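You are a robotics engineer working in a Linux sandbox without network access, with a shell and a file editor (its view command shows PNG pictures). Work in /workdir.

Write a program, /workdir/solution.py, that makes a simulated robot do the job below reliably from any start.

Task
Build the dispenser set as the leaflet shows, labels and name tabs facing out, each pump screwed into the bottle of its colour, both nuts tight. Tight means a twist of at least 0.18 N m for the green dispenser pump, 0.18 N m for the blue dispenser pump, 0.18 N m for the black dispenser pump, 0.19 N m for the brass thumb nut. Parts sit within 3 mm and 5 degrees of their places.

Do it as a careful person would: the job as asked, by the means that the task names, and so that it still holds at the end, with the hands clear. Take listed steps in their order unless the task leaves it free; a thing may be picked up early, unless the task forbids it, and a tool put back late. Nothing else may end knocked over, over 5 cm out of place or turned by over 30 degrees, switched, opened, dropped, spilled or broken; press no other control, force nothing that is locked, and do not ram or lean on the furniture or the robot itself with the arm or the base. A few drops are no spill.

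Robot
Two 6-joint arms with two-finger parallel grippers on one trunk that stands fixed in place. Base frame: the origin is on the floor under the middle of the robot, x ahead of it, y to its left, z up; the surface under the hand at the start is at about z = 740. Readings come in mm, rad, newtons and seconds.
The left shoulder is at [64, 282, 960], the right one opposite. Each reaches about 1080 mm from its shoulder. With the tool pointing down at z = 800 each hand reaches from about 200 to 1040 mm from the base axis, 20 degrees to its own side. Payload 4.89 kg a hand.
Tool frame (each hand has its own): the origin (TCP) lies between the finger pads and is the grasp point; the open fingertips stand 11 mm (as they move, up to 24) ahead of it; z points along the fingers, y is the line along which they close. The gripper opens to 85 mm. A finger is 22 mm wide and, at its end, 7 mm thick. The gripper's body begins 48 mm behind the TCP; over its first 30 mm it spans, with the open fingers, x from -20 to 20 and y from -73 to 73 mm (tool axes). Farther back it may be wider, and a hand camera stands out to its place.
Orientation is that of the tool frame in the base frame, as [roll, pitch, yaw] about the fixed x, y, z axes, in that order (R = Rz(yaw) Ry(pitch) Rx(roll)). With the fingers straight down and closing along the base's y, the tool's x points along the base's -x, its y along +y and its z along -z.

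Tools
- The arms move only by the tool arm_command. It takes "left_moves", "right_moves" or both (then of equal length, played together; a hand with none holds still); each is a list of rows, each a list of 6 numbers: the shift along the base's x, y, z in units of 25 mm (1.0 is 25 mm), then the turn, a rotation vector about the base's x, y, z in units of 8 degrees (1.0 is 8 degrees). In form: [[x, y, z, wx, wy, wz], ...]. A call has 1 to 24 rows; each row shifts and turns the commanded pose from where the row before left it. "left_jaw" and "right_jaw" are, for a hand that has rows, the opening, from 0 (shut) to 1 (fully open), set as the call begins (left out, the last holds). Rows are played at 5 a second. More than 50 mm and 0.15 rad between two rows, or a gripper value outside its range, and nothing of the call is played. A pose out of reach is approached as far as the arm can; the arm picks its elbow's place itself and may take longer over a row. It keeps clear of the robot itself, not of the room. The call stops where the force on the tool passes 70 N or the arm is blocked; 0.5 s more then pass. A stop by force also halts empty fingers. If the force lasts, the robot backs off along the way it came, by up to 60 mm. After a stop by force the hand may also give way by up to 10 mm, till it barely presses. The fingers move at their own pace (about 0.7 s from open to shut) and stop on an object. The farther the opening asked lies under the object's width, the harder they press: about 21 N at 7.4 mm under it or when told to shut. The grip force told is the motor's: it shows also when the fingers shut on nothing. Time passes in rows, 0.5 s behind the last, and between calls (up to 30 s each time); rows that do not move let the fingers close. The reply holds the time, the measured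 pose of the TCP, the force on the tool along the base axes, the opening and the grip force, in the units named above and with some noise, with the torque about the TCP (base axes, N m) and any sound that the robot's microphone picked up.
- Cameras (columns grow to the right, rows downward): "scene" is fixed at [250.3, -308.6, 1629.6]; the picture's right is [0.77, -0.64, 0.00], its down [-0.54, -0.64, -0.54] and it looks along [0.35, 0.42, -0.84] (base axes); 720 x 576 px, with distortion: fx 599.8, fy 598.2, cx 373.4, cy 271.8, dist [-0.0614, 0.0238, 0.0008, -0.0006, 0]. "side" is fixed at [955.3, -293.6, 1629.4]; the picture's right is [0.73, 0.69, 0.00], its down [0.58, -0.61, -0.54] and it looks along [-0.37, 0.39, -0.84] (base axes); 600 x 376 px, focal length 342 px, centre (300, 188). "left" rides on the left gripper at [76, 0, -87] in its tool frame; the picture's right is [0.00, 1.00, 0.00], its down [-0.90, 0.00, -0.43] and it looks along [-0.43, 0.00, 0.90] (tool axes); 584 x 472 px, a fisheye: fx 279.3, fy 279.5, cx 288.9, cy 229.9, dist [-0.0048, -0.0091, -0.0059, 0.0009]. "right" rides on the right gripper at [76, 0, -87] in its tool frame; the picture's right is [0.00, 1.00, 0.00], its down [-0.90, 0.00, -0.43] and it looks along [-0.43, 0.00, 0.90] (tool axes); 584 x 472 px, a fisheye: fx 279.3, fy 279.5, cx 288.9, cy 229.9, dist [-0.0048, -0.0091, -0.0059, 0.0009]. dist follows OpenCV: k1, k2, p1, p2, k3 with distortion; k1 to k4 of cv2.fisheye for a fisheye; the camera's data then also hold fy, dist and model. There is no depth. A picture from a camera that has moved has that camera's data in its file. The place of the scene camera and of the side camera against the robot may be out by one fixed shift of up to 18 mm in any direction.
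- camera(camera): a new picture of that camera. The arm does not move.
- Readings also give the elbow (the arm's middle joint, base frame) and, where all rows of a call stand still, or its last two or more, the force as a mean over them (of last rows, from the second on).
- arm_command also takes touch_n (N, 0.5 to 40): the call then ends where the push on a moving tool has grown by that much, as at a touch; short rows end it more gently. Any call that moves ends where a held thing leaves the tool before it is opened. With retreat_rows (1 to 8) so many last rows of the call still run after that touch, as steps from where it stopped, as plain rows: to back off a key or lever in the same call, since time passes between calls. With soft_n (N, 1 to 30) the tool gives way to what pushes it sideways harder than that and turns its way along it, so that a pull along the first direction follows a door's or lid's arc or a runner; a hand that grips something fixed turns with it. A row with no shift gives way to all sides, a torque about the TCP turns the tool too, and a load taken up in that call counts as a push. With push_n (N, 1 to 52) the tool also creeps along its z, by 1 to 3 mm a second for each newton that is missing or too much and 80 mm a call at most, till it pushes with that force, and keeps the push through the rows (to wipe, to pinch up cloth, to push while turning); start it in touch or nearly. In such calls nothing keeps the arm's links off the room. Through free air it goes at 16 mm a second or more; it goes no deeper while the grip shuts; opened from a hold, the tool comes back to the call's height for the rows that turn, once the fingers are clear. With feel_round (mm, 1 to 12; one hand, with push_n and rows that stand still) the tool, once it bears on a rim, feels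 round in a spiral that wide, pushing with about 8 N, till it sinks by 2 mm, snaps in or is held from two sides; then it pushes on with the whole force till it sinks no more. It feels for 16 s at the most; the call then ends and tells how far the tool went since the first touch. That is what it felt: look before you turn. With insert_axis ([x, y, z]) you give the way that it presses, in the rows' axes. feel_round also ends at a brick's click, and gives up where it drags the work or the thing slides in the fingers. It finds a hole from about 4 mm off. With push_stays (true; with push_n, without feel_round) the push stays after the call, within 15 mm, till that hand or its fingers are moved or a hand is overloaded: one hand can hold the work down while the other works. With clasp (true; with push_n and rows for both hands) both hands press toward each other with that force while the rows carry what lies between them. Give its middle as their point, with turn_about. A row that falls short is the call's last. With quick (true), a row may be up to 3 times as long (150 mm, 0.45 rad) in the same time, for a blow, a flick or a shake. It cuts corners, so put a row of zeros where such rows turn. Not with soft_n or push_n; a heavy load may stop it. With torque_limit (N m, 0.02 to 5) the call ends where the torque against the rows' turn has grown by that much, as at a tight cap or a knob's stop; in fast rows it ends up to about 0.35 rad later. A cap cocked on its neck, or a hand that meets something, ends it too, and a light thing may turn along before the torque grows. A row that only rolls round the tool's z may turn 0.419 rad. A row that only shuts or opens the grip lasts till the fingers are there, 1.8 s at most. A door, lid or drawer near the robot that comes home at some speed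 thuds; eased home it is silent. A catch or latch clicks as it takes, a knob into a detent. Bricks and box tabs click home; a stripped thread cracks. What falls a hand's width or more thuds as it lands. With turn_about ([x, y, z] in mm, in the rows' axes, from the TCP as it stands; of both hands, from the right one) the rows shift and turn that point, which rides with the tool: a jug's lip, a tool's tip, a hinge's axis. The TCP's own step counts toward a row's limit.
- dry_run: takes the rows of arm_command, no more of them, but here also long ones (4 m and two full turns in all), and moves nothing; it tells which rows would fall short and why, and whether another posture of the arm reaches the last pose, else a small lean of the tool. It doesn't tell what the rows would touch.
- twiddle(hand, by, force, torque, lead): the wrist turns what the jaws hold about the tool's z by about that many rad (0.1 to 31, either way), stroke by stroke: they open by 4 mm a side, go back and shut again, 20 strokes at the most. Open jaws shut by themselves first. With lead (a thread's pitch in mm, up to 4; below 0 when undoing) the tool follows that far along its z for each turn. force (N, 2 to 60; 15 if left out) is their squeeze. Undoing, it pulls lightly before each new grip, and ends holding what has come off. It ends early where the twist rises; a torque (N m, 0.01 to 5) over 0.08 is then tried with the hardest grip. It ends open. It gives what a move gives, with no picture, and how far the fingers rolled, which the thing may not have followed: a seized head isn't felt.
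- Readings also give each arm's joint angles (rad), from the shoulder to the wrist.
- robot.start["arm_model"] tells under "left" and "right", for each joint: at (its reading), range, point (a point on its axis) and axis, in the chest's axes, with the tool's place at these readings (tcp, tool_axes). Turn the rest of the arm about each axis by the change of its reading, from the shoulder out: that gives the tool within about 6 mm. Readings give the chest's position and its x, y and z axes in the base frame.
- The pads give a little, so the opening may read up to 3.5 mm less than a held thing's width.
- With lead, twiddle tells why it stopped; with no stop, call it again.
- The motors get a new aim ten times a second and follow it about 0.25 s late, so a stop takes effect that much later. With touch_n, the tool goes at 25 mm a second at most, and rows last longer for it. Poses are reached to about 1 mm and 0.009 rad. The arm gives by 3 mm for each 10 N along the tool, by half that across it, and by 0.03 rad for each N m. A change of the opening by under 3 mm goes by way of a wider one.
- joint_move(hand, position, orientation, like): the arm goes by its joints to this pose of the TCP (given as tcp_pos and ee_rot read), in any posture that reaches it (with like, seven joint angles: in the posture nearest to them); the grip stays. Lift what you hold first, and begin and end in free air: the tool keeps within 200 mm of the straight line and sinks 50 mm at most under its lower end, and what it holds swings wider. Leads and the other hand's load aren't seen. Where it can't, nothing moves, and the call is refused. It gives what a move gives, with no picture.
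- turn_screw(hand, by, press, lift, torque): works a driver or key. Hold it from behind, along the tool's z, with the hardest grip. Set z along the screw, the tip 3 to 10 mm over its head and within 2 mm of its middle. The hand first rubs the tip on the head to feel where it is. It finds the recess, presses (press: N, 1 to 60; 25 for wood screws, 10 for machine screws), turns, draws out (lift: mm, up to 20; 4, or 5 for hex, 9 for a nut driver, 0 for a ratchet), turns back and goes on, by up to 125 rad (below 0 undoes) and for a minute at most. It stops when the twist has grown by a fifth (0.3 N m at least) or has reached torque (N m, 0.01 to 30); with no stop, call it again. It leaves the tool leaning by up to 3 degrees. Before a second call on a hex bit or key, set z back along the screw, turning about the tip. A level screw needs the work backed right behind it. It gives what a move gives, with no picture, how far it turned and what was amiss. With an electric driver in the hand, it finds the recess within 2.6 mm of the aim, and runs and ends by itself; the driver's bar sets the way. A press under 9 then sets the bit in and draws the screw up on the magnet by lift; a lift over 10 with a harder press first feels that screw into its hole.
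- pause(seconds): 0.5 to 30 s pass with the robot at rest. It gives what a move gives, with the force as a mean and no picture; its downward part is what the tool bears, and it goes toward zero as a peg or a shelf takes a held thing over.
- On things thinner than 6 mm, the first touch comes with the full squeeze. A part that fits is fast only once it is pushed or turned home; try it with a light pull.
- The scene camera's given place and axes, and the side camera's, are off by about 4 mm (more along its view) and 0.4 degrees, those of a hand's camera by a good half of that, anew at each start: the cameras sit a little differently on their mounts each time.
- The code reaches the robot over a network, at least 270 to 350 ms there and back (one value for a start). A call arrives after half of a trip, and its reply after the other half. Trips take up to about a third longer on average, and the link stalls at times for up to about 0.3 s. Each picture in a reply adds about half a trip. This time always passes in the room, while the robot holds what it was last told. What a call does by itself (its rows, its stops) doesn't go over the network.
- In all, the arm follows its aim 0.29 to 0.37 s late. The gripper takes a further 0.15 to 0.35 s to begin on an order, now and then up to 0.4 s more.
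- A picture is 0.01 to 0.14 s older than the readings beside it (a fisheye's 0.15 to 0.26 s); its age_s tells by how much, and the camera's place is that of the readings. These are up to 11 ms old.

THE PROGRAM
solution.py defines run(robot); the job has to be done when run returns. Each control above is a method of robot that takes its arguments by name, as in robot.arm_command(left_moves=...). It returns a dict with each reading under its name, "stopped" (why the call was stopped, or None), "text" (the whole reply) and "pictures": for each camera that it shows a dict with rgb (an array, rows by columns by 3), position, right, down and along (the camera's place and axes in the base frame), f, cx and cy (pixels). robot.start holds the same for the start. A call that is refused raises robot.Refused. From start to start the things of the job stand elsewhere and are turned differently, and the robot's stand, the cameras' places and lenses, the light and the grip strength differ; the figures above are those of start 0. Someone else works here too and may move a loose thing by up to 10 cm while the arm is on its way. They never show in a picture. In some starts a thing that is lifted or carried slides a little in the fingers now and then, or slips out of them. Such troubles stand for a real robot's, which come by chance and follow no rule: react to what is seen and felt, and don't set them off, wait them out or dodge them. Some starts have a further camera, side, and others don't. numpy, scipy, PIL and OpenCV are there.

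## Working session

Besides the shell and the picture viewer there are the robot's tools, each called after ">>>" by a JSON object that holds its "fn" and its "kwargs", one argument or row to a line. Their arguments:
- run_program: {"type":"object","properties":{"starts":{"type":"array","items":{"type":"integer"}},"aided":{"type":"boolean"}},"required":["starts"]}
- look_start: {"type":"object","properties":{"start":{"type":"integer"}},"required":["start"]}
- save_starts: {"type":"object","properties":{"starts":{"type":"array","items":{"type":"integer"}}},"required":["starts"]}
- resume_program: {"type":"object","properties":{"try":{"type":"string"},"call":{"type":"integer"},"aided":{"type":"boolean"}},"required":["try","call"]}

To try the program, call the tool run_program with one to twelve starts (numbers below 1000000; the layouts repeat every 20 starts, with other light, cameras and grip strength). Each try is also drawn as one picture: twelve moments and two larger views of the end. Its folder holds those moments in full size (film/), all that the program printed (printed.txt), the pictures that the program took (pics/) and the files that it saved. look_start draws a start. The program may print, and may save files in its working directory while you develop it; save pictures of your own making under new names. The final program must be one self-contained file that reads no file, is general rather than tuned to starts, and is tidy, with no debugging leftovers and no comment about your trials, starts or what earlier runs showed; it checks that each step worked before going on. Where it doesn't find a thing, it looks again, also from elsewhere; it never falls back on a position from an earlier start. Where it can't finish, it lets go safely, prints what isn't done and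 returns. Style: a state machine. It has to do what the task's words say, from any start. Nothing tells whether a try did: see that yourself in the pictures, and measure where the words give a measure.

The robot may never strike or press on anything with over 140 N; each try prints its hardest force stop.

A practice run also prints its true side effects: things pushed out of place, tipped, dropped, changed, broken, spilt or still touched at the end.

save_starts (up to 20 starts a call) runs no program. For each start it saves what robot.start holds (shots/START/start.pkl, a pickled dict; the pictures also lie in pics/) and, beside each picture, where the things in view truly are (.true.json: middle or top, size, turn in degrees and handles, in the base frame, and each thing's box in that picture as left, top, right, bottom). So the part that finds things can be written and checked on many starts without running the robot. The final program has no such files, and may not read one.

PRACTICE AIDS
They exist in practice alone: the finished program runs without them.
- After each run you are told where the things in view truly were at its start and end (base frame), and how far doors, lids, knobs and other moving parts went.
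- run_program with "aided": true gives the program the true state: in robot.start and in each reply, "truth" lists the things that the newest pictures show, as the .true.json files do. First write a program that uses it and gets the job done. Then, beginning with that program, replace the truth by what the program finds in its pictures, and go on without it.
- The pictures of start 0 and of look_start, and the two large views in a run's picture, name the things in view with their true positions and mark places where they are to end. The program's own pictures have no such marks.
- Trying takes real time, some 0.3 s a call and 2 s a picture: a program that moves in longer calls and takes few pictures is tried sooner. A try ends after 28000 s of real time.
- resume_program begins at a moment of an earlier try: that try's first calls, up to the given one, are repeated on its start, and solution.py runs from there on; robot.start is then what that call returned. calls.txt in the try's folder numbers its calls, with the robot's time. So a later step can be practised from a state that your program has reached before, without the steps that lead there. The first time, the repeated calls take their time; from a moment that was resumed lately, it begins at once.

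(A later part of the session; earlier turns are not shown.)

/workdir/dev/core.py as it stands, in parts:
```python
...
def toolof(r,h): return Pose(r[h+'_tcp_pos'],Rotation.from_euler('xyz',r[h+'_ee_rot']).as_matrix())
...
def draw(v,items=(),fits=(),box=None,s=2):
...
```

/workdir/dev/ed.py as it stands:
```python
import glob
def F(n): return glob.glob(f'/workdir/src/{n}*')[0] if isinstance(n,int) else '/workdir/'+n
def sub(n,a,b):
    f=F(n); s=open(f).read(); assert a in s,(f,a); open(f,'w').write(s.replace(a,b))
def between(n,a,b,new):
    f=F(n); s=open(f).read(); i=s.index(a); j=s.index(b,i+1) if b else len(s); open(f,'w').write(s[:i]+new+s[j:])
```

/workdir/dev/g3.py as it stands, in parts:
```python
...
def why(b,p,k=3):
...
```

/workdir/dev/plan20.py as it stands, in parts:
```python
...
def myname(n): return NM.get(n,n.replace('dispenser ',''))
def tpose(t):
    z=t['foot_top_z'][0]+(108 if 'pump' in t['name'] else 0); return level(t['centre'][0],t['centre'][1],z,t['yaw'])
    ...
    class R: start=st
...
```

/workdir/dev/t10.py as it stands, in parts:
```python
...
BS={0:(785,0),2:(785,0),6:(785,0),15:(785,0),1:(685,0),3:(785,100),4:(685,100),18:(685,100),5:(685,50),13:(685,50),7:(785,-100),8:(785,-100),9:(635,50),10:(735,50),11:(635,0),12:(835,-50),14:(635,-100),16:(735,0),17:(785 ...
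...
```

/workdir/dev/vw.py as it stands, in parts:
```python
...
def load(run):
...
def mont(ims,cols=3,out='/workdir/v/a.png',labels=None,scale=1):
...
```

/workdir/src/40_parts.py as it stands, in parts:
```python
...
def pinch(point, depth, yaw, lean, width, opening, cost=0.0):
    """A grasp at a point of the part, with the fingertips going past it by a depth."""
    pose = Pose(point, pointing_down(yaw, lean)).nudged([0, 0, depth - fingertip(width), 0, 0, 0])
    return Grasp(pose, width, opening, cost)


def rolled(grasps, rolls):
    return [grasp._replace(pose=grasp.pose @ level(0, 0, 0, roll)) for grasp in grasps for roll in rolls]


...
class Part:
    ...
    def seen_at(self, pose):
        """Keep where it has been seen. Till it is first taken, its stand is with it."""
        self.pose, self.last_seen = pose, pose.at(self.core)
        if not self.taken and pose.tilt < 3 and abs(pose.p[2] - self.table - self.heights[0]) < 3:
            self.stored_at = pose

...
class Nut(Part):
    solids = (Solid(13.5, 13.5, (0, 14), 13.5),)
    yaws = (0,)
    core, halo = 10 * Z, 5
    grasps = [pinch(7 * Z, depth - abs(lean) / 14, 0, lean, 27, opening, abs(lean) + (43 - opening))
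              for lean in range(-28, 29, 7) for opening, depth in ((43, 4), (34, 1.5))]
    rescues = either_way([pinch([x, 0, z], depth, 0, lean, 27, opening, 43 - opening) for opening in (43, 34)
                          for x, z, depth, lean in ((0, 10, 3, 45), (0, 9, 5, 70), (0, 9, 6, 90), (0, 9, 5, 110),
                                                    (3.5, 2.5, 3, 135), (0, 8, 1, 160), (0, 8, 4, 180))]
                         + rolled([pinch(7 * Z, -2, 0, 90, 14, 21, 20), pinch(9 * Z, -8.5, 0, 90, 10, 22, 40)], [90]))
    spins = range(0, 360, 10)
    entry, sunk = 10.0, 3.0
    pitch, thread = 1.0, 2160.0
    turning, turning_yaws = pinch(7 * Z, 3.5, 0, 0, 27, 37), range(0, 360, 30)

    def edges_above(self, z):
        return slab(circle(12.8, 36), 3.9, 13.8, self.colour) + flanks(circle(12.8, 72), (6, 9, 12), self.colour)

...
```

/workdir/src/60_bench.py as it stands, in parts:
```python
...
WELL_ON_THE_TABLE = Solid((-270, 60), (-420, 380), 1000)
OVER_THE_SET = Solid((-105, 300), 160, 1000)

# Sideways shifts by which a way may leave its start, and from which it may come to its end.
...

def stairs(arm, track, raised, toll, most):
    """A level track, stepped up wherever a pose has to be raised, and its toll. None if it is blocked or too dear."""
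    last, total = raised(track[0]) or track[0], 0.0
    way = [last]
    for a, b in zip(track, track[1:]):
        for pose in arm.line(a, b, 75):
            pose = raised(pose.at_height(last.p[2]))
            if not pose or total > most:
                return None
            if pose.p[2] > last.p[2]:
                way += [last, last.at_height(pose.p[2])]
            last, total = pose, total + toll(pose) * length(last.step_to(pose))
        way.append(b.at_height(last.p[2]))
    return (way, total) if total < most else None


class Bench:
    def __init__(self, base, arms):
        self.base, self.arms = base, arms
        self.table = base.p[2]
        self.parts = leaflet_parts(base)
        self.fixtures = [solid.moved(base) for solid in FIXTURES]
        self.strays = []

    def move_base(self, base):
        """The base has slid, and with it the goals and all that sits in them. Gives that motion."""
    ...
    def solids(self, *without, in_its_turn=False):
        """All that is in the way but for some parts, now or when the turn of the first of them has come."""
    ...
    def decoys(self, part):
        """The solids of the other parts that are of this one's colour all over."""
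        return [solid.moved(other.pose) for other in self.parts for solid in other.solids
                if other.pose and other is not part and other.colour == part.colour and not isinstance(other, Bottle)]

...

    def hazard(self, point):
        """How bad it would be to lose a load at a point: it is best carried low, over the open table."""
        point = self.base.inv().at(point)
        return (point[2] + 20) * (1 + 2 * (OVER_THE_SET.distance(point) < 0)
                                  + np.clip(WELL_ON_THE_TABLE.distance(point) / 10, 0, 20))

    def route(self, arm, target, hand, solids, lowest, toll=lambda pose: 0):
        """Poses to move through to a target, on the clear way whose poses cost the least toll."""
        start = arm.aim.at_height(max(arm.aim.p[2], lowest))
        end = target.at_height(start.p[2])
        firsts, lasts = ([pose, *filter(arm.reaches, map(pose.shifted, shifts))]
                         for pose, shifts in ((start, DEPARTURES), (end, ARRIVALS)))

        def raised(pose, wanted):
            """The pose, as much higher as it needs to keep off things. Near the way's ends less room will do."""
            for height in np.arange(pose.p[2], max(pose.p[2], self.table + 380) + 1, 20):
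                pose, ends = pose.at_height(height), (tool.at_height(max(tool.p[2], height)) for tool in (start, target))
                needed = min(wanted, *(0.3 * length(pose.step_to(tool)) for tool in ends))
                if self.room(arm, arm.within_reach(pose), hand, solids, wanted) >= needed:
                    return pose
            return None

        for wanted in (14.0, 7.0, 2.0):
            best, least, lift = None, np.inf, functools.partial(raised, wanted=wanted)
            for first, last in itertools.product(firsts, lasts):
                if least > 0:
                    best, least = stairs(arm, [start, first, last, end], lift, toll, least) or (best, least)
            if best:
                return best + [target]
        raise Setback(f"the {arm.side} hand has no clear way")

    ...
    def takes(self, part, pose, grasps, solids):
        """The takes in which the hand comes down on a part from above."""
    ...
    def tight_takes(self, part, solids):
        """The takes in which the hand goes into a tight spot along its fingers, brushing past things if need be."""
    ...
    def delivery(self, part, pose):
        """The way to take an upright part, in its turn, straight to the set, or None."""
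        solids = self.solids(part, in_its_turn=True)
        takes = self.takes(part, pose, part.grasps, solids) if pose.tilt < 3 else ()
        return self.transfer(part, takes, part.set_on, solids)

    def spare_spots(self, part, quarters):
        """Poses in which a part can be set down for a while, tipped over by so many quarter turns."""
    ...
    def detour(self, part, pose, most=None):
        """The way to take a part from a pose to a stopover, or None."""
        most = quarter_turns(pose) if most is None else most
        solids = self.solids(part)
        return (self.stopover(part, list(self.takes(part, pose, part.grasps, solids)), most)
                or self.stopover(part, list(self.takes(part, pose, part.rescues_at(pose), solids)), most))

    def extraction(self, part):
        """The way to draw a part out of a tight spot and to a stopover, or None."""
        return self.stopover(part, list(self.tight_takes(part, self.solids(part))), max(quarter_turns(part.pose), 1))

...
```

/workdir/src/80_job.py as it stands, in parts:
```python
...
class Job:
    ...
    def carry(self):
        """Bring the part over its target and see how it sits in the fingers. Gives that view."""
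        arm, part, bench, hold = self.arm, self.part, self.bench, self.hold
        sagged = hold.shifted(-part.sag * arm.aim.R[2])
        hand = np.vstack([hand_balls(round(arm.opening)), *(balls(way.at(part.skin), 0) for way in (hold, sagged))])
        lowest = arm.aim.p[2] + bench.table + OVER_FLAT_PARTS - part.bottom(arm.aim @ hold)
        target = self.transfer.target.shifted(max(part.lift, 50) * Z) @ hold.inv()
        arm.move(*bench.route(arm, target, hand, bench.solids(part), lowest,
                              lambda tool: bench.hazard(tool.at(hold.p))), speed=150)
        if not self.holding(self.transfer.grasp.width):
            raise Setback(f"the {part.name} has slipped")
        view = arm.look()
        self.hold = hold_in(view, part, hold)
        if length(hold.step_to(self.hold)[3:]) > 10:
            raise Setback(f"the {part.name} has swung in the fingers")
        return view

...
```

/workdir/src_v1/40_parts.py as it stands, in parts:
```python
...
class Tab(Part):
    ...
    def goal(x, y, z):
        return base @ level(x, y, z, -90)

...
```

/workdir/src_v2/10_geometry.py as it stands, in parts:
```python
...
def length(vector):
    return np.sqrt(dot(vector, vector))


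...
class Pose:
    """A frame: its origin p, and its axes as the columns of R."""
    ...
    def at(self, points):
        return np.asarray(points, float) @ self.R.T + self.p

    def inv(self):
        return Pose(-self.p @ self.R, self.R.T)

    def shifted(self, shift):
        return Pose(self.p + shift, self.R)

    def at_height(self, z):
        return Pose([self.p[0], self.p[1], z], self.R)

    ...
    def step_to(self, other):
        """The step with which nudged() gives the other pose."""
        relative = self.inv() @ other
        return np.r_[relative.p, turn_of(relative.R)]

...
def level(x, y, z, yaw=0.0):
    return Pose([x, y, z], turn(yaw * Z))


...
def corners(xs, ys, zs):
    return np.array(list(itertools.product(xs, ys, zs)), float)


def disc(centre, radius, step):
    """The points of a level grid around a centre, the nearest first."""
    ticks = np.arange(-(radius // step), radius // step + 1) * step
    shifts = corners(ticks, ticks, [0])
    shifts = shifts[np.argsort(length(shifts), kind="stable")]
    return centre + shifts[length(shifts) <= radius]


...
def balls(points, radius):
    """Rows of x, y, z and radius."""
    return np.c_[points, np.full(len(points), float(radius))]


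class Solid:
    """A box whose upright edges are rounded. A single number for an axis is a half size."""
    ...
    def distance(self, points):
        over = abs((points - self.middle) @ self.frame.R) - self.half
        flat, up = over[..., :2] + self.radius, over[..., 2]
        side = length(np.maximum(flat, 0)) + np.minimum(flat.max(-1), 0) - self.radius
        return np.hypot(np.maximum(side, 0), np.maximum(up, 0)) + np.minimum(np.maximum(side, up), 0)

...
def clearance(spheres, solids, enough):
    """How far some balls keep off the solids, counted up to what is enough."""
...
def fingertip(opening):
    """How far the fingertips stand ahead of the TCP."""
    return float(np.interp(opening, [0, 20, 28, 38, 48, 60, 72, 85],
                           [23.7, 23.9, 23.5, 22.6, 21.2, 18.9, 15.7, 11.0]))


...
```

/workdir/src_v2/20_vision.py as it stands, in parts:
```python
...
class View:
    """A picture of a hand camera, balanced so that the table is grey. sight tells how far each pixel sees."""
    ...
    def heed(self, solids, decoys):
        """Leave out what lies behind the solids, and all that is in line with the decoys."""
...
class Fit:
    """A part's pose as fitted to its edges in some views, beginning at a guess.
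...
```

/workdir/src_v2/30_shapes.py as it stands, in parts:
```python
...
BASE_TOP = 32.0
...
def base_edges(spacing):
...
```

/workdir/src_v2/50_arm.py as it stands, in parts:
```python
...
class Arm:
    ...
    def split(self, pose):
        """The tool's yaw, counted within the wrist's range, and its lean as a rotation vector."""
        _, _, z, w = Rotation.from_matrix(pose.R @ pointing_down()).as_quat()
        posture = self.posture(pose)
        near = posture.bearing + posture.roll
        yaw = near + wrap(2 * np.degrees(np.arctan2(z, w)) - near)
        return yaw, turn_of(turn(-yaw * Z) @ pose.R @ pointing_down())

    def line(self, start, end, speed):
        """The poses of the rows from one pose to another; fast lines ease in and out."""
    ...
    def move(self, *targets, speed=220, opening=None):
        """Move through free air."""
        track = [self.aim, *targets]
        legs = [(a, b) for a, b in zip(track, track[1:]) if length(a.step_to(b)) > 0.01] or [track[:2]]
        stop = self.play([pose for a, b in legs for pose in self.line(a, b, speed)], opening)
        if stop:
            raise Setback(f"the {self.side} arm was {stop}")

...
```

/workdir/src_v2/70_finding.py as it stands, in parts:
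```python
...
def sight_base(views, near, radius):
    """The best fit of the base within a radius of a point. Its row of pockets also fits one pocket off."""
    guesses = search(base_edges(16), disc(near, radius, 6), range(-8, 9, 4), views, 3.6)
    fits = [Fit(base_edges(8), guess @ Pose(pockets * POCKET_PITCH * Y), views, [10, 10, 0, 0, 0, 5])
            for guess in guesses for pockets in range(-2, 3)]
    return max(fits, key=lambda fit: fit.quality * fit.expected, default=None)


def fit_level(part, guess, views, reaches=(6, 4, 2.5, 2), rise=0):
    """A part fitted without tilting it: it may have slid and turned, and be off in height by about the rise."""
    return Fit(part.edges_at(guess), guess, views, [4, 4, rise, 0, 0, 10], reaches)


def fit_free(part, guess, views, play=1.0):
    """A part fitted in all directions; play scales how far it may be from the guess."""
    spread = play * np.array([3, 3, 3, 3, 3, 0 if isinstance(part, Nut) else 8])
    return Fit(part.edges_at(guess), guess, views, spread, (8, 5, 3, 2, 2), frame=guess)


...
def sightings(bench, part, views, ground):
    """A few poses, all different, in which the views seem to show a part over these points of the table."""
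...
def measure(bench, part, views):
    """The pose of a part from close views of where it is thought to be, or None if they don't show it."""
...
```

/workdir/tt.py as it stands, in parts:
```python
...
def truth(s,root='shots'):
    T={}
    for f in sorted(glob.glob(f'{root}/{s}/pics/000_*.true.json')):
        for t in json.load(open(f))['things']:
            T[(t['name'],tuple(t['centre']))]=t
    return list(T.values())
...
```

View /workdir/v/a.png

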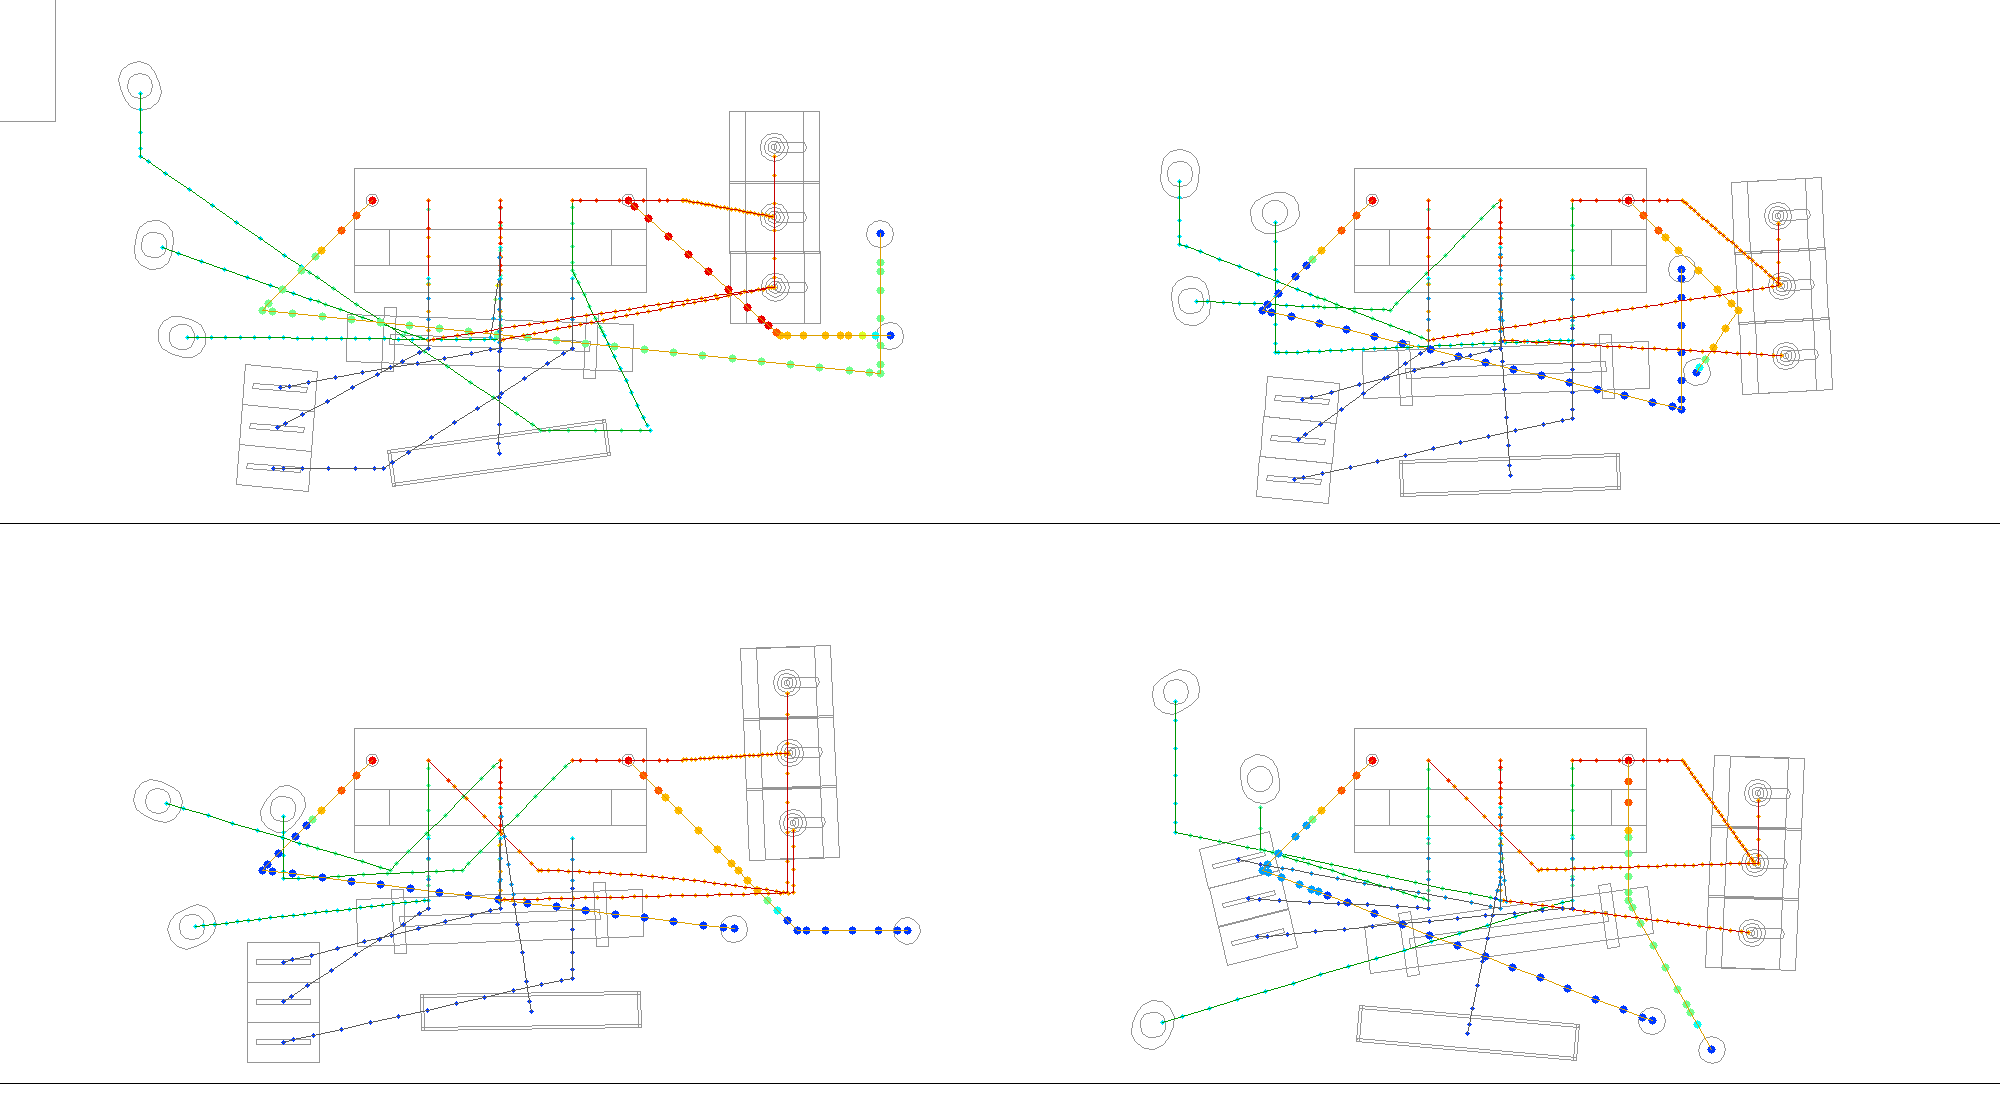

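```bash
cd /workdir/dev && python3 - <<'E'
from ed import *
sub(60,"OVER_THE_SET = Solid((-105, 300), 160, 1000)\n","")
between(60,"    def hazard(self","    def route(",'''    def hazard(self, point, solids):
        """How bad it would be to lose a load at a point: it is best carried low, over the open table."""
        local = self.base.inv().at(point)
        free = max(clearance(balls([[*point[:2], self.table + BASE_TOP]], 0), solids, 30), 0)
        return (local[2] + 20) * (3 - free / 15 + np.clip(WELL_ON_THE_TABLE.distance(local) / 10, 0, 20))

''')
between(60,"def stairs(","class Bench:",'''def stairs(arm, track, raised, toll, most):
    """A level track, stepping over what is in its way, and its toll. None if it is blocked or too dear."""
    last, total = raised(track[0]) or track[0], 0.0
    way = [last]
    for a, b in zip(track, track[1:]):
        for pose in arm.line(a, b, 75):
            pose = raised(pose.at_height(max(last.p[2] - 40, a.p[2])))
            if not pose or total > most:
                return None
            if -1 < last.p[2] - pose.p[2] < 30:
                pose = pose.at_height(last.p[2])
            else:
                way += [min(last, pose, key=lambda end: end.p[2]).at_height(end.p[2]) for end in (last, pose)]
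            last, total = pose, total + toll(pose) * length(last.step_to(pose))
        way.append(b.at_height(last.p[2]))
    return (way, total) if total < most else None


''')
sub(80,"""        arm.move(*bench.route(arm, target, hand, bench.solids(part), lowest,
                              lambda tool: bench.hazard(tool.at(hold.p))), speed=150)
""","""        route = bench.route(arm, target, hand, solids, lowest, lambda tool: bench.hazard(tool.at(hold.p), solids))
        arm.move(*route, speed=150)
""")
sub(80,"        sagged = hold.shifted(-part.sag * arm.aim.R[2])\n","        solids, sagged = bench.solids(part), hold.shifted(-part.sag * arm.aim.R[2])\n")
E
cat plan20.py; cat aid.py; cat g2.py; cat g3.py
```

```text
from t10 import *
NM={'body wash bottle':'green bottle','conditioner bottle':'blue bottle','lotion bottle':'black bottle'}
def myname(n): return NM.get(n,n.replace('dispenser ',''))
def tpose(t):
    z=t['foot_top_z'][0]+(108 if 'pump' in t['name'] else 0); return level(t['centre'][0],t['centre'][1],z,t['yaw'])
if __name__=='__main__':
  for s in (range(20) if len(sys.argv)<2 else map(int,sys.argv[1:])):
    st=pickle.load(open(f'shots/{s}/start.pkl','rb'))
    class R: start=st
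    A=[Arm(R,h) for h in('left','right')]
    for a,sg in zip(A,(1,-1)): a.aim=Pose([380,600*sg,1080],pointing_down())
    B=Bench(level(*BS[s],740),A); T=truth(s); nuts=[t for t in T if 'nut' in t['name']]; nuts.sort(key=lambda t:np.hypot(t['centre'][0]-60,t['centre'][1]-420))
    for p in B.parts:
        t=nuts.pop(0) if isinstance(p,Nut) else [t for t in T if myname(t['name'])==p.name][0]
        p.pose=p.stored_at=tpose(t)
    out=[];t0=time.time()
    for p in B.parts:
        tr=B.transfer(p,p.pose,[p.goal.turned(y*Z) for y in p.yaws],p.entry)
        out.append(p.name.split()[-1][:3]+':'+('----' if not tr else f"{tr.arm.side[0].upper()}{tr.grasp.cost:.0f}"))
        p.pose=p.goal
    print(s,*out,round(time.time()-t0,1))
from core import *
from rec import Rec
import traceback
NM={'body wash bottle':'green bottle','conditioner bottle':'blue bottle','lotion bottle':'black bottle'}
def myname(n): return NM.get(n,n.replace('dispenser ',''))
def tpose(t):
    z=t['foot_top_z'][0]+(108 if 'pump' in t['name'] else 0); return level(t['centre'][0],t['centre'][1],z,t.get('yaw',0))
class Aided(Job):
    SCREW=False
    def __init__(s,robot):
        robot.start.setdefault('arm_model',pickle.load(open('/workdir/shots/6/start.pkl','rb'))['arm_model'])
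        super().__init__(Rec(robot)); s.t0=time.time()
    def truths(s,part,ts=None):
        return [t for t in (ts or s.robot.now) if myname(t['name'])==part.name or ('nut' in t['name'] and 'nut' in part.name)]
    def tell(s,w=''):
        if s.part:
            for t in s.truths(s.part): s.robot.note('TRUTH',w,t['name'],t['centre'],t.get('yaw'),t.get('tilt'),t.get('foot_top_z'))
    def step(s,state):
        s.robot.tag=f"{state.name} {s.part.name if s.part else ''}"; s.robot.note('STATE',s.robot.tag,s.robot.last['time_s'],round(time.time()-s.t0)); s.tell()
        s.dump(state)
        try: return super().step(state)
        except Setback as e: s.robot.note('SETBACK',e); raise
    def dump(s,state):
        import io
        class P(pickle.Pickler):
            def persistent_id(_,o):
                if o is s.robot: return 'robot'
                if isinstance(o,View): return 'none'
                if isinstance(o,dict) and 'time_s' in o: return 'reply'
        b=io.BytesIO(); P(b).dump((state,vars(s)))
        with open('states.pkl','ab') as f: pickle.dump((s.robot.n,b.getvalue()),f)
    def resume(s,run,n):
        import io
        with open(glob.glob(f'/workdir/runs/{run}*/states.pkl')[0],'rb') as f:
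            while f.peek(1):
                k,b=pickle.load(f)
                if k==n: break
        assert k==n
        class U(pickle.Unpickler):
            def persistent_load(_,k): return {'robot':s.robot,'none':None,'reply':s.robot.start}[k]
        state,v=U(io.BytesIO(b)).load(); vars(s).update(v); s.t0=time.time(); s.robot.n=n
        s.survey=lambda: state
        d=s.dump; s.dump=lambda st: None
        def first(): del s.survey,s.dump; return state
        s.survey=first
    def take_stock(s,views):
        T={}
        for P in s.robot.shots:
            for t in P['truth']: T[t['name'],tuple(np.round(np.array(t['centre'])/3)) if 'nut' in t['name'] else 0]=t
        T=list(T.values()); nuts=sorted((t for t in T if 'nut' in t['name']),key=lambda t:np.hypot(t['centre'][0]-60,t['centre'][1]-420))
        s.robot.note('BASE',s.bench.base,[a.mount.error for a in s.arms]); pickle.dump(dict(base=(s.bench.base.p,s.bench.base.R),left=s.arms[0].mount.error,right=s.arms[1].mount.error),open('cal.pkl','wb'))
        for p in s.bench.parts:
            t=(nuts[0] if 'left' in p.name else nuts[-1]) if isinstance(p,Nut) else s.truths(p,T)[0]
            p.pose=p.stored_at=tpose(t)
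    def pick(s):
        p=s.part
        if isinstance(p,Bottle):
            s.robot.tag='round '+p.name
            for b in (-90,0,90): s.look_at(p.pose.at([0,0,75]),[(d,b*k,sl) for k in (1,.7,.4) for d,sl in((200,40),(240,35))]); s.tell('round')
            t=s.cur(p.pose.p)
            if t and length(tpose(t).p-p.pose.p)>5: s.robot.note('MOVED early',p.name,p.pose,tpose(t)); p.pose=tpose(t)
            for q in s.bench.parts[:3]:
                for t in s.truths(q):
                    if q.pose and not q.seated and length(tpose(t).p-q.pose.p)>5: s.robot.note('MOVED other',q.name,q.pose,tpose(t)); q.pose=tpose(t)
        return super().pick()
    def cur(s,near):
        ts=[t for t in s.truths(s.part) if not(isinstance(s.part,Nut) and not s.part.seated and not s.hold and t['centre'][2]>850)]
        return min(ts,key=lambda t:length(np.array(t['centre'])-near)) if ts else None
    def close_look(s):
        s.robot.tag='over '+s.part.name; s.arm.look(); t=s.cur(s.part.pose.p)
        if t and length(tpose(t).p-s.part.pose.p)>5: s.robot.note('MOVED',s.part.name,s.part.pose,tpose(t))
        s.robot.tag='held '+s.part.name
        return t and tpose(t)
    def note_hold(s,v): s.tell('held'); s.robot.note('EXPECT',s.arm.pose@s.hold)
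    def check_hold(s,v):
        e=s.arm.pose@s.hold; t=s.cur(e.p); s.tell('hover'); s.robot.note('EXPECT',e)
        if t and not isinstance(s.part,Trough) and (t['tilt']>2 or length(tpose(t).p-e.p)>2.2): s.robot.note('SLID',s.part.name,e,tpose(t),t['tilt'])
        if abs(s.arm.opening-s.transfer.grasp.width)>2.5: raise Setback('lost')
    def find(s):
        s.robot.tag='find '+s.part.name; c=s.arm.aim.p*[1,1,0]+[0,0,760]
        for b in (0,70,-70): s.look_at(c,[(d,b,25) for d in (200,260,330)])
        t=s.cur(c); s.tell('find')
        if t and t['tilt']<3 and s.part.setbacks<2: s.part.pose=tpose(t); return State.PICK
        if t:
            for b in (0,100,-100): s.look_at(np.array(t['centre']),[(d,b,25) for d in (180,260,330)])
        s.part.finished=True; s.part.pose=None; s.robot.note('SKIP',s.part.name); return State.CHOOSE
    def check(s):
        p=s.part; s.arm.look(); s.tell('check')
        if isinstance(p,Bottle) or (isinstance(p,Pump) and p.tight):
            s.robot.tag='front '+p.name; s.look_at(p.goal.at_height(800).at([0,-19,0]),[(190,0,60),(220,0,55),(260,0,50)])
            for t in s.robot.now:
                if 'bottle' in t['name']: s.robot.note('TRUTH',t['name'],t['centre'],t['yaw'])
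        if p.pitch and not p.tight and s.SCREW:
            p.pose=p.pose.at_height(p.goal.p[2]+p.pitch*p.thread/360); return State.SCREW
        p.finished=True; return State.CHOOSE
    def recover(s):
        s.part.setbacks+=1; s.arm.look(); s.tell('recover')
        if s.part.setbacks>4: return State.END
        s.hold=None; s.arm.grip(min(max(s.arm.opening+8,30),85)); s.arm.move(s.arm.aim.shifted(50*Z)); s.part.pose=None; return State.FIND
    def review(s):
        for y,b in ((80,-20),(0,0),(-80,20)): s.look_at(s.bench.base.at([-30,y,70]),[(240,b,50),(280,b,45)])
        return State.END
"""Why no plan? g2.py RUN:START:CALL ..."""
from f1 import *
def case(a):
    r,s,n=a.split(':'); d=DS(f'{r}_start{s}'); b=fresh(d,int(n)); name=d.state(int(n)).part.name
    return b,next(q for q in b.parts if q.name==name)
def chain(b,p):
    q=p0=p.pose; s=''; t=time.time()
    for k in range(4):
        if b.delivery(p,q): s+=' OK'; break
        tr=b.detour(p,q)
        if not tr:
            b.mark_hindrance(p); s+=' NONE '+str([o.name for o in b.parts if o.in_the_way]); break
        s+=f' {tr.arm.side[0]}w{tr.grasp.width:.0f}l{180-(tr.source@tr.grasp.pose).tilt:.0f}>t{tr.target.tilt:.0f}l{180-(tr.target@tr.grasp.pose).tilt:.0f}@{(tr.target.at(p.middle)-b.base.p)[:2].round().astype(int).tolist()}'; p.pose=q=tr.target
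    p.pose=p0; return s+f' {time.time()-t:.0f}s'
if __name__=='__main__':
  for a in sys.argv[1:]:
    b,p=case(a); so=b.solids(p)
    print(a,p.name,b.base.inv()@p.pose,'takes',[len(list(b.takes(p,p.pose,g,so))) for g in (p.grasps,p.rescues_at(p.pose))],'spots',[len(list(b.spare_spots(p,k))) for k in (0,1)],chain(b,p))
    S=list(b.spare_spots(p,0))[::8]; print('   ',[((s.p-b.base.p)[:2].round().astype(int).tolist(),int(bool(b.delivery(p,s)))) for s in S[:14]])
from g2 import *
def why(b,p,k=3):
    pose=p.pose; best=[]; al=b.solids(p)+[s.moved(pose) for s in p.solids]
    for g in p.grasps+p.rescues_at(pose):
      for sp in p.spins:
        t=pose@level(0,0,0,sp)@g.pose
        if 180-t.tilt<63:
            h=hand_balls(g.opening); h=np.c_[t.at(h[:,:3]),h[:,3]]; c=[clearance(h,[s],5) for s in al]; i=np.argmin(c)
            best.append((round(c[i],1),g.width,round(180-t.tilt),[int(a.reaches(t)) for a in b.arms],(al[i].middle-b.base.p).round().tolist(),al[i].half.tolist()))
    for x in sorted(best)[-k:]: print('   ',x)
def plan(b,marks=(),s=1.1):
    im=np.full((int(520*s),int(1060*s),3),255,np.uint8); px=lambda P:np.int32(np.c_[530-b.base.inv().at(P)[:,1],170-b.base.inv().at(P)[:,0]]*s)
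    for so in b.solids()[1:]: cv2.polylines(im,[cv2.convexHull(px(so.block()))],True,(0,0,0))
    cv2.line(im,(0,int(493*s)),(2000,int(493*s)),(255,0,0))
    return im
if __name__=='__main__':
    ims=[]
    for a in sys.argv[1:]:
        b,p=case(a); print(a); why(b,p); ims.append(plan(b,s=.6))
    mont(ims,2,labels=sys.argv[1:])
```

```bash
cd /workdir && cat > dev/raw.py <<'E'
"""Bench and views for runs without a log."""
from plan20 import *
import json
def bench_for(s,upto):
    s%=20; st=pickle.load(open(f'/workdir/shots/{s}/start.pkl','rb'))
    class R: start=st
    A=[Arm(R,h) for h in('left','right')]
    for a in A: a.aim=a.parking
    B=Bench(level(*BS[s],740),A); T=truth(s); nuts=[t for t in T if 'nut' in t['name']]; nuts.sort(key=lambda t:length(t['centre']-B.parts[4].goal.p))
    for i,p in enumerate(B.parts):
        t=nuts.pop(0) if isinstance(p,Nut) else [t for t in T if myname(t['name'])==p.name][0]
        p.seen_at(tpose(t))
        if i<upto: p.pose=p.goal; p.seated=p.finished=p.taken=True
    B.st=st
    return B
def views_for(B,run,s,ns,opening=85):
    out=[]
    for n in ns:
        f=glob.glob(f'/workdir/runs/{run}_start{s}/pics/{n:03d}_*.png')[0]; P=json.load(open(f[:-3]+'json')); P['rgb']=cv2.imread(f)[...,::-1].copy(); h=f.split('_')[-1][:-4]
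        cam=lambda P:Pose(P['position'],np.array([P[k] for k in('right','down','along')]).T)
        rel=cam(B.st['pictures'][h]).inv()@toolof(B.st,h)
        out.append(View(P,B.arms[h=='right'].mount,cam(P)@rel,opening))
    return out
def chain(b,p):
    p0=p.pose; s=''; t=time.time()
    for k in range(4):
        if b.delivery(p,p.pose): s+=' OK'; break
        tr=b.detour(p,p.pose) or b.extraction(p)
        if not tr: s+=' NONE'; break
        s+=f' {"X" if tr.way_in.any() else ""}{tr.arm.side[0]}w{tr.grasp.width:.0f}c{tr.cost:.0f}l{180-(tr.source@tr.grasp.pose).tilt:.0f}>t{tr.target.tilt:.0f}l{180-(tr.target@tr.grasp.pose).tilt:.0f}'; p.pose=tr.target
    p.pose=p0; return s+f' {time.time()-t:.0f}s'
if __name__=='__main__':
    B=bench_for(507,4); p=B.parts[4]; p.taken=True; p.pose=level(764,-135,778); V=[v.heed(B.solids(p),B.decoys(p)) for v in views_for(B,'018',507,(417,421,425))]
    p.pose=measure(B,p,V); print(p.pose,chain(B,p))
    B=bench_for(509,2); p=B.parts[2]; p.taken=True; p.pose=None; V=views_for(B,'018',509,(208,211,215))
    f=Fit(base_edges(5), B.base, V, [3, 3, 0, 0, 0, 1.5], (8, 5, 3, 2, 2)); print(f.pose,f.quality); f=sight_base(V,B.base.p,110); print(f.pose,f.quality); B.move_base(f.pose)
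    V=[v.heed(B.solids(p),B.decoys(p)) for v in V]
    p.pose=sightings(B,p,V,disc(np.array([640,140,740]),100,4))[0]; print(p.pose,chain(B,p))
E
export OMP_NUM_THREADS=1 OPENBLAS_NUM_THREADS=1; ls runs/018_start507/pics | grep -E "^42.*png"; python3 dev/raw.py
```

```text
421_right.png
424_right.pngTraceback (most recent call last):
  File "/workdir/dev/raw.py", line 33, in <module>
    B=bench_for(507,4); p=B.parts[4]; p.taken=True; p.pose=level(764,-135,778); V=[v.heed(B.solids(p),B.decoys(p)) for v in views_for(B,'018',507,(417,421,425))]
                                                                                                                            ~~~~~~~~~^^^^^^^^^^^^^^^^^^^^^^^^^^^
  File "/workdir/dev/raw.py", line 19, in views_for
    f=glob.glob(f'/workdir/runs/{run}_start{s}/pics/{n:03d}_*.png')[0]; P=json.load(open(f[:-3]+'json')); P['rgb']=cv2.imread(f)[...,::-1].copy(); h=f.split('_')[-1][:-4]
      ~~~~~~~~~~~~~~~~~~~~~~~~~~~~~~~~~~~~~~~~~~~~~~~~~~~~~~~~~~~~~^^^
IndexError: list index out of range
```

```bash
cd /workdir && sed -i 's/417,421,425/417,421,424/' dev/raw.py; export OMP_NUM_THREADS=1 OPENBLAS_NUM_THREADS=1; python3 dev/raw.py
```

```text
[774.2, -140.9, 780.9] yaw 62.4 tilt 90.0  NONE 1s
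[638.6, 51.1, 740.0] yaw -0.4 tilt 0.0 0.20732250828875184
[649.3, 61.8, 740.0] yaw -8.3 tilt 0.0 0.5786195190099008
[645.1, 211.9, 792.2] yaw -177.3 tilt 90.0  NONE 5s
```

```bash
cd /workdir && cat > dev/r2.py <<'E'
from raw import *
from g3 import why
B=bench_for(507,4); p=B.parts[4]; p.taken=True; p.pose=level(764,-135,778); V=[v.heed(B.solids(p),B.decoys(p)) for v in views_for(B,'018',507,(417,421,424))]
p.pose=measure(B,p,V); print(p.pose,p.pose.at(7*Z)); f=fit_free(p,p.pose,V,3); print(f.pose,f.pose.at(7*Z),f.quality,fit_level(p,p.pose,V).quality); why(B,p,6)
ims=[draw(v,[(p.edges,p.pose)],box=(p.pose.p,50),s=5) for v in V]
B=bench_for(509,2); p=B.parts[2]; p.taken=True; p.pose=None; V=views_for(B,'018',509,(208,211,215))
f=sight_base(V,B.base.p,110); B.move_base(f.pose)
V=[v.heed(B.solids(p),B.decoys(p)) for v in V]
p.pose=sightings(B,p,V,disc(np.array([640,140,740]),100,4))[0]; why(B,p,6); so=B.solids(p); T=list(B.takes(p,p.pose,p.rescues,so)); print(len(T),len(list(B.tight_takes(p,so))),[len(list(B.spare_spots(p,k))) for k in (0,1)])
for t in T[:10]: print(t.arm.side,t.grasp.width,t.source@t.grasp.pose,t.grasp.pose)
ims+=[draw(v,[(p.edges,p.pose)],box=(p.pose.at(64*Z),125),s=2) for v in V]
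mont(ims,3)
E
export OMP_NUM_THREADS=1 OPENBLAS_NUM_THREADS=1; python3 dev/r2.py
```

```text
[774.2, -140.9, 780.9] yaw 62.4 tilt 90.0 [ 768.   -137.63  780.87]
[774.0, -140.8, 780.6] yaw 61.4 tilt 88.9 [ 767.85 -137.58  780.76] 0.7973915734583877 0.8146672612237644
    (np.float64(-8.9), 27, 56, [1, 1], [-47.0, 0.0, 13.0], [18.0, 146.0, 13.0])
    (np.float64(-8.9), 27, 56, [1, 1], [-47.0, 0.0, 13.0], [18.0, 146.0, 13.0])
    (np.float64(-8.6), 27, 41, [0, 1], [2.0, 0.0, 16.0], [30.5, 146.0, 16.0])
    (np.float64(-8.0), 27, 41, [1, 1], [2.0, 0.0, 16.0], [30.5, 146.0, 16.0])
    (np.float64(-7.0), 27, 51, [0, 1], [0.0, 0.0, 59.0], [24.5, 19.0, 53.0])
    (np.float64(-7.0), 27, 51, [1, 1], [0.0, 0.0, 59.0], [24.5, 19.0, 53.0])
    (np.float64(3.5), 38, 16, [1, 1], [-2.0, 97.0, 52.0], [24.5, 19.0, 53.0])
    (5, 38, 6, [1, 1], [0.0, 0.0, -50.0], [2000.0, 2000.0, 50.0])
    (5, 38, 6, [1, 1], [0.0, 0.0, -50.0], [2000.0, 2000.0, 50.0])
    (5, 38, 6, [1, 1], [0.0, 0.0, -50.0], [2000.0, 2000.0, 50.0])
    (5, 38, 6, [1, 1], [0.0, 0.0, -50.0], [2000.0, 2000.0, 50.0])
    (5, 38, 16, [1, 1], [0.0, 0.0, -50.0], [2000.0, 2000.0, 50.0])
45 62 [591, 282]
left 38 [650.6, 140.5, 812.9] yaw 91.1 tilt 163.9 [-20.9, 0.0, 71.6] yaw 180.0 tilt 105.0
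right 38 [650.6, 140.5, 812.9] yaw 91.1 tilt 163.9 [-20.9, 0.0, 71.6] yaw 180.0 tilt 105.0
left 38 [651.6, 120.5, 812.9] yaw 91.1 tilt 163.9 [-20.9, 0.0, 91.6] yaw 180.0 tilt 105.0
right 38 [651.6, 120.5, 812.9] yaw 91.1 tilt 163.9 [-20.9, 0.0, 91.6] yaw 180.0 tilt 105.0
left 38 [648.8, 164.3, 806.2] yaw 91.1 tilt 163.9 [-14.1, 0.0, 47.8] yaw 180.0 tilt 105.0
right 38 [648.8, 164.3, 806.2] yaw 91.1 tilt 163.9 [-14.1, 0.0, 47.8] yaw 180.0 tilt 105.0
left 38 [649.6, 162.5, 812.9] yaw 91.1 tilt 163.9 [-20.9, 0.0, 49.6] yaw 180.0 tilt 105.0
right 38 [649.6, 162.5, 812.9] yaw 91.1 tilt 163.9 [-20.9, 0.0, 49.6] yaw 180.0 tilt 105.0
left 38 [649.7, 146.1, 806.7] yaw 92.7 tilt 174.0 [-14.6, 0.0, 66.0] yaw 180.0 tilt 90.0
right 38 [649.7, 146.1, 806.7] yaw 92.7 tilt 174.0 [-14.6, 0.0, 66.0] yaw 180.0 tilt 90.0
```

View /workdir/v/a.png

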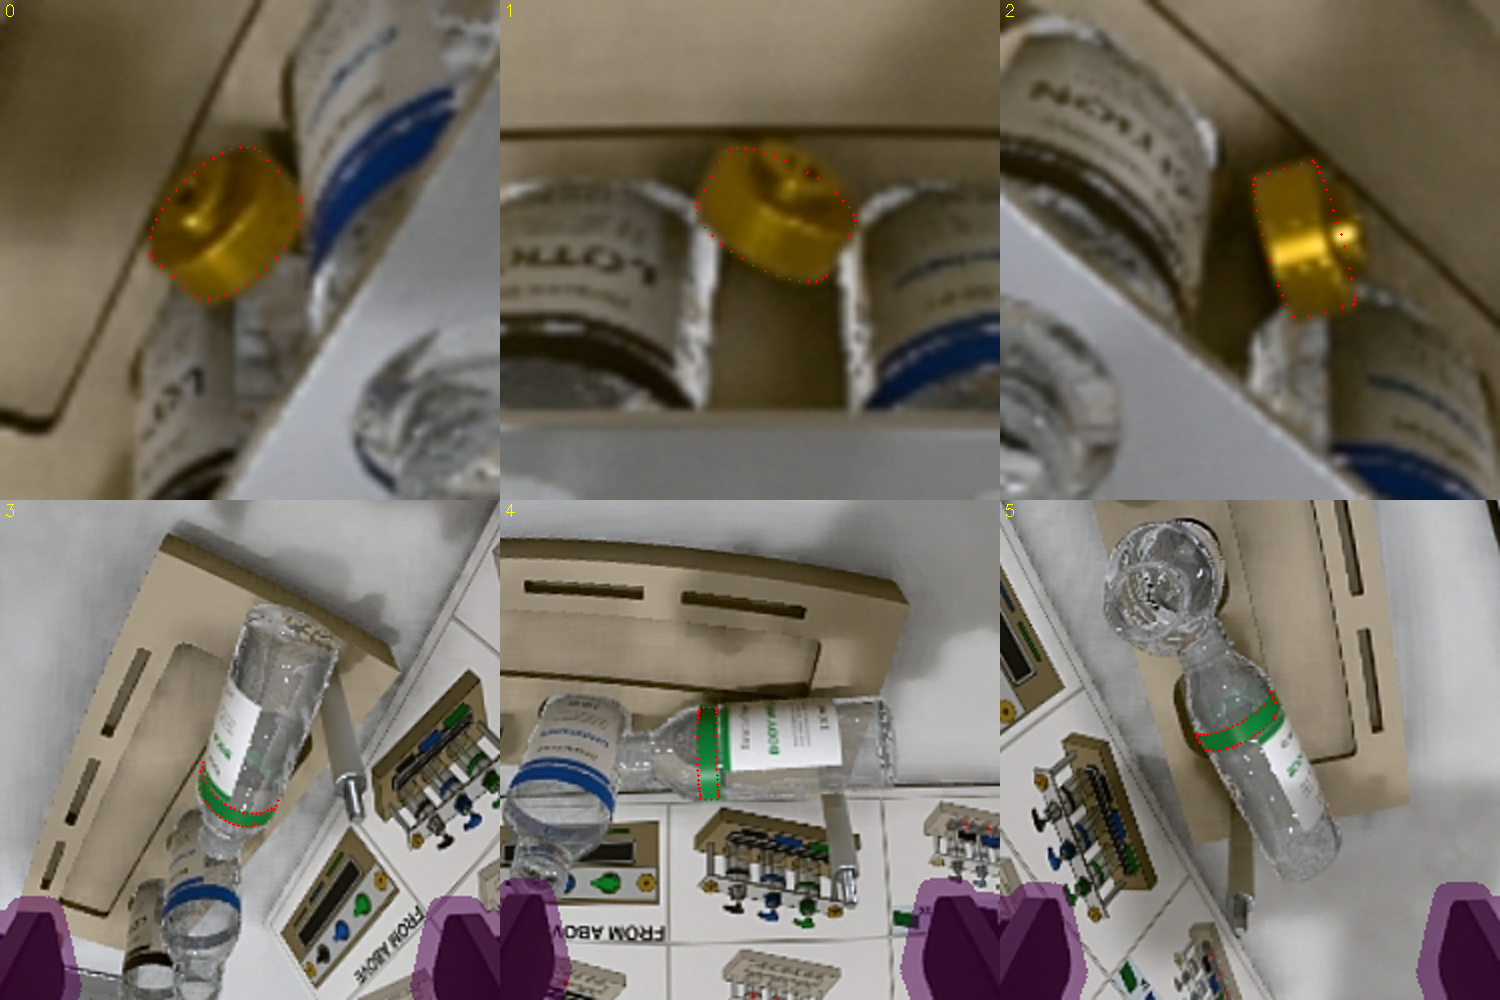

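```bash
cd /workdir/dev && python3 - <<'E'
from ed import *
sub(40,"""                         + rolled([pinch(7 * Z, -2, 0, 90, 14, 21, 20)""","""                         + [pinch([x, 0, 3], depth, 0, 180 - 3 * x, 14, 20, 40) for x, depth in ((0, -1), (10, -1))]
                         + rolled([pinch(7 * Z, -2, 0, 90, 14, 21, 20)""")
E
cat > r3.py <<'E'
from raw import *
# boss grasps: look for pinches whose pad covers the boss most while keeping off the rim
for lean in (180,165,150,135,120):
    best=[]
    for x in np.arange(-14,14.1,1):
        for z in np.arange(-6,4,.5):
            g=pinch([x,0,z],0,0,lean,14,20); tip=fingertip(14)
            c=g.pose.at(corners((-11,11),[0],[tip])); 
            if c[:,2].max()>3.3: continue
            L=g.pose.inv().at(np.outer(np.linspace(0,4,41),Z)); m=np.minimum(11-abs(L[:,0]),tip-L[:,2])
            best.append((round(np.clip(m,0,3).mean(),2),-abs(x),x,z))
    print(lean,max(best))
E
cd ..; python3 dev/r3.py; cat dev/f2.py
```

```text
180 (np.float64(1.13), np.float64(-0.0), np.float64(0.0), np.float64(3.0))
165 (np.float64(0.71), np.float64(-9.0), np.float64(9.0), np.float64(0.0))
150 (np.float64(0.74), np.float64(-9.0), np.float64(9.0), np.float64(-2.5))
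135 (np.float64(0.83), np.float64(-8.0), np.float64(8.0), np.float64(-4.5))
from f1 import *
out=[]
for kind in sys.argv[1:]:
  for d,name,vs,T in fallen(kind):
    b=fresh(d,vs[0].P['n']); p=next(q for q in b.parts if q.name==name); c=np.array(T['centre']); p.pose=None; p.taken=True
    for q in b.parts:
        if q.finished and not q.seated: q.pose=None
    t0=time.time(); g=sightings(b,p,vs,disc(np.r_[c[:2],b.table],70,p.grain)); pose=None
    if g: p.pose=g[0]; pose=measure(b,p,vs)
    t1=time.time(); mid=(p.skin.min(0)+p.skin.max(0))/2*Z if not isinstance(p,Pump) else -44*Z
    s=''
    if pose:
        p.pose=q=pose; s=f'{length(pose.at(mid)-c):.0f} t{pose.tilt:.0f}:'
        for k in range(4):
            if b.delivery(p,q): s+=' OK'; break
            tr=b.detour(p,q)
            if not tr: s+=' NONE'; break
            s+=f' {tr.arm.side[0]}w{tr.grasp.width:.0f}l{180-(tr.source@tr.grasp.pose).tilt:.0f}>t{tr.target.tilt:.0f}l{180-(tr.target@tr.grasp.pose).tilt:.0f}'; p.pose=q=tr.target
        out.append((d.run,vs[0].P['n'],name,pose))
    print(d.run[9:],name.replace('name ',''),(c-b.base.p).round().astype(int).tolist(),T['tilt'],'|',s,f'{t1-t0:.0f}+{time.time()-t1:.0f}s',flush=True)
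pickle.dump(out,open(f'/tmp/fallen_{sys.argv[1]}.pkl','wb'))Traceback (most recent call last):
  File "/workdir/dev/r3.py", line 12, in <module>
    print(lean,max(best))
               ~~~^^^^^^
ValueError: max() iterable argument is empty
```

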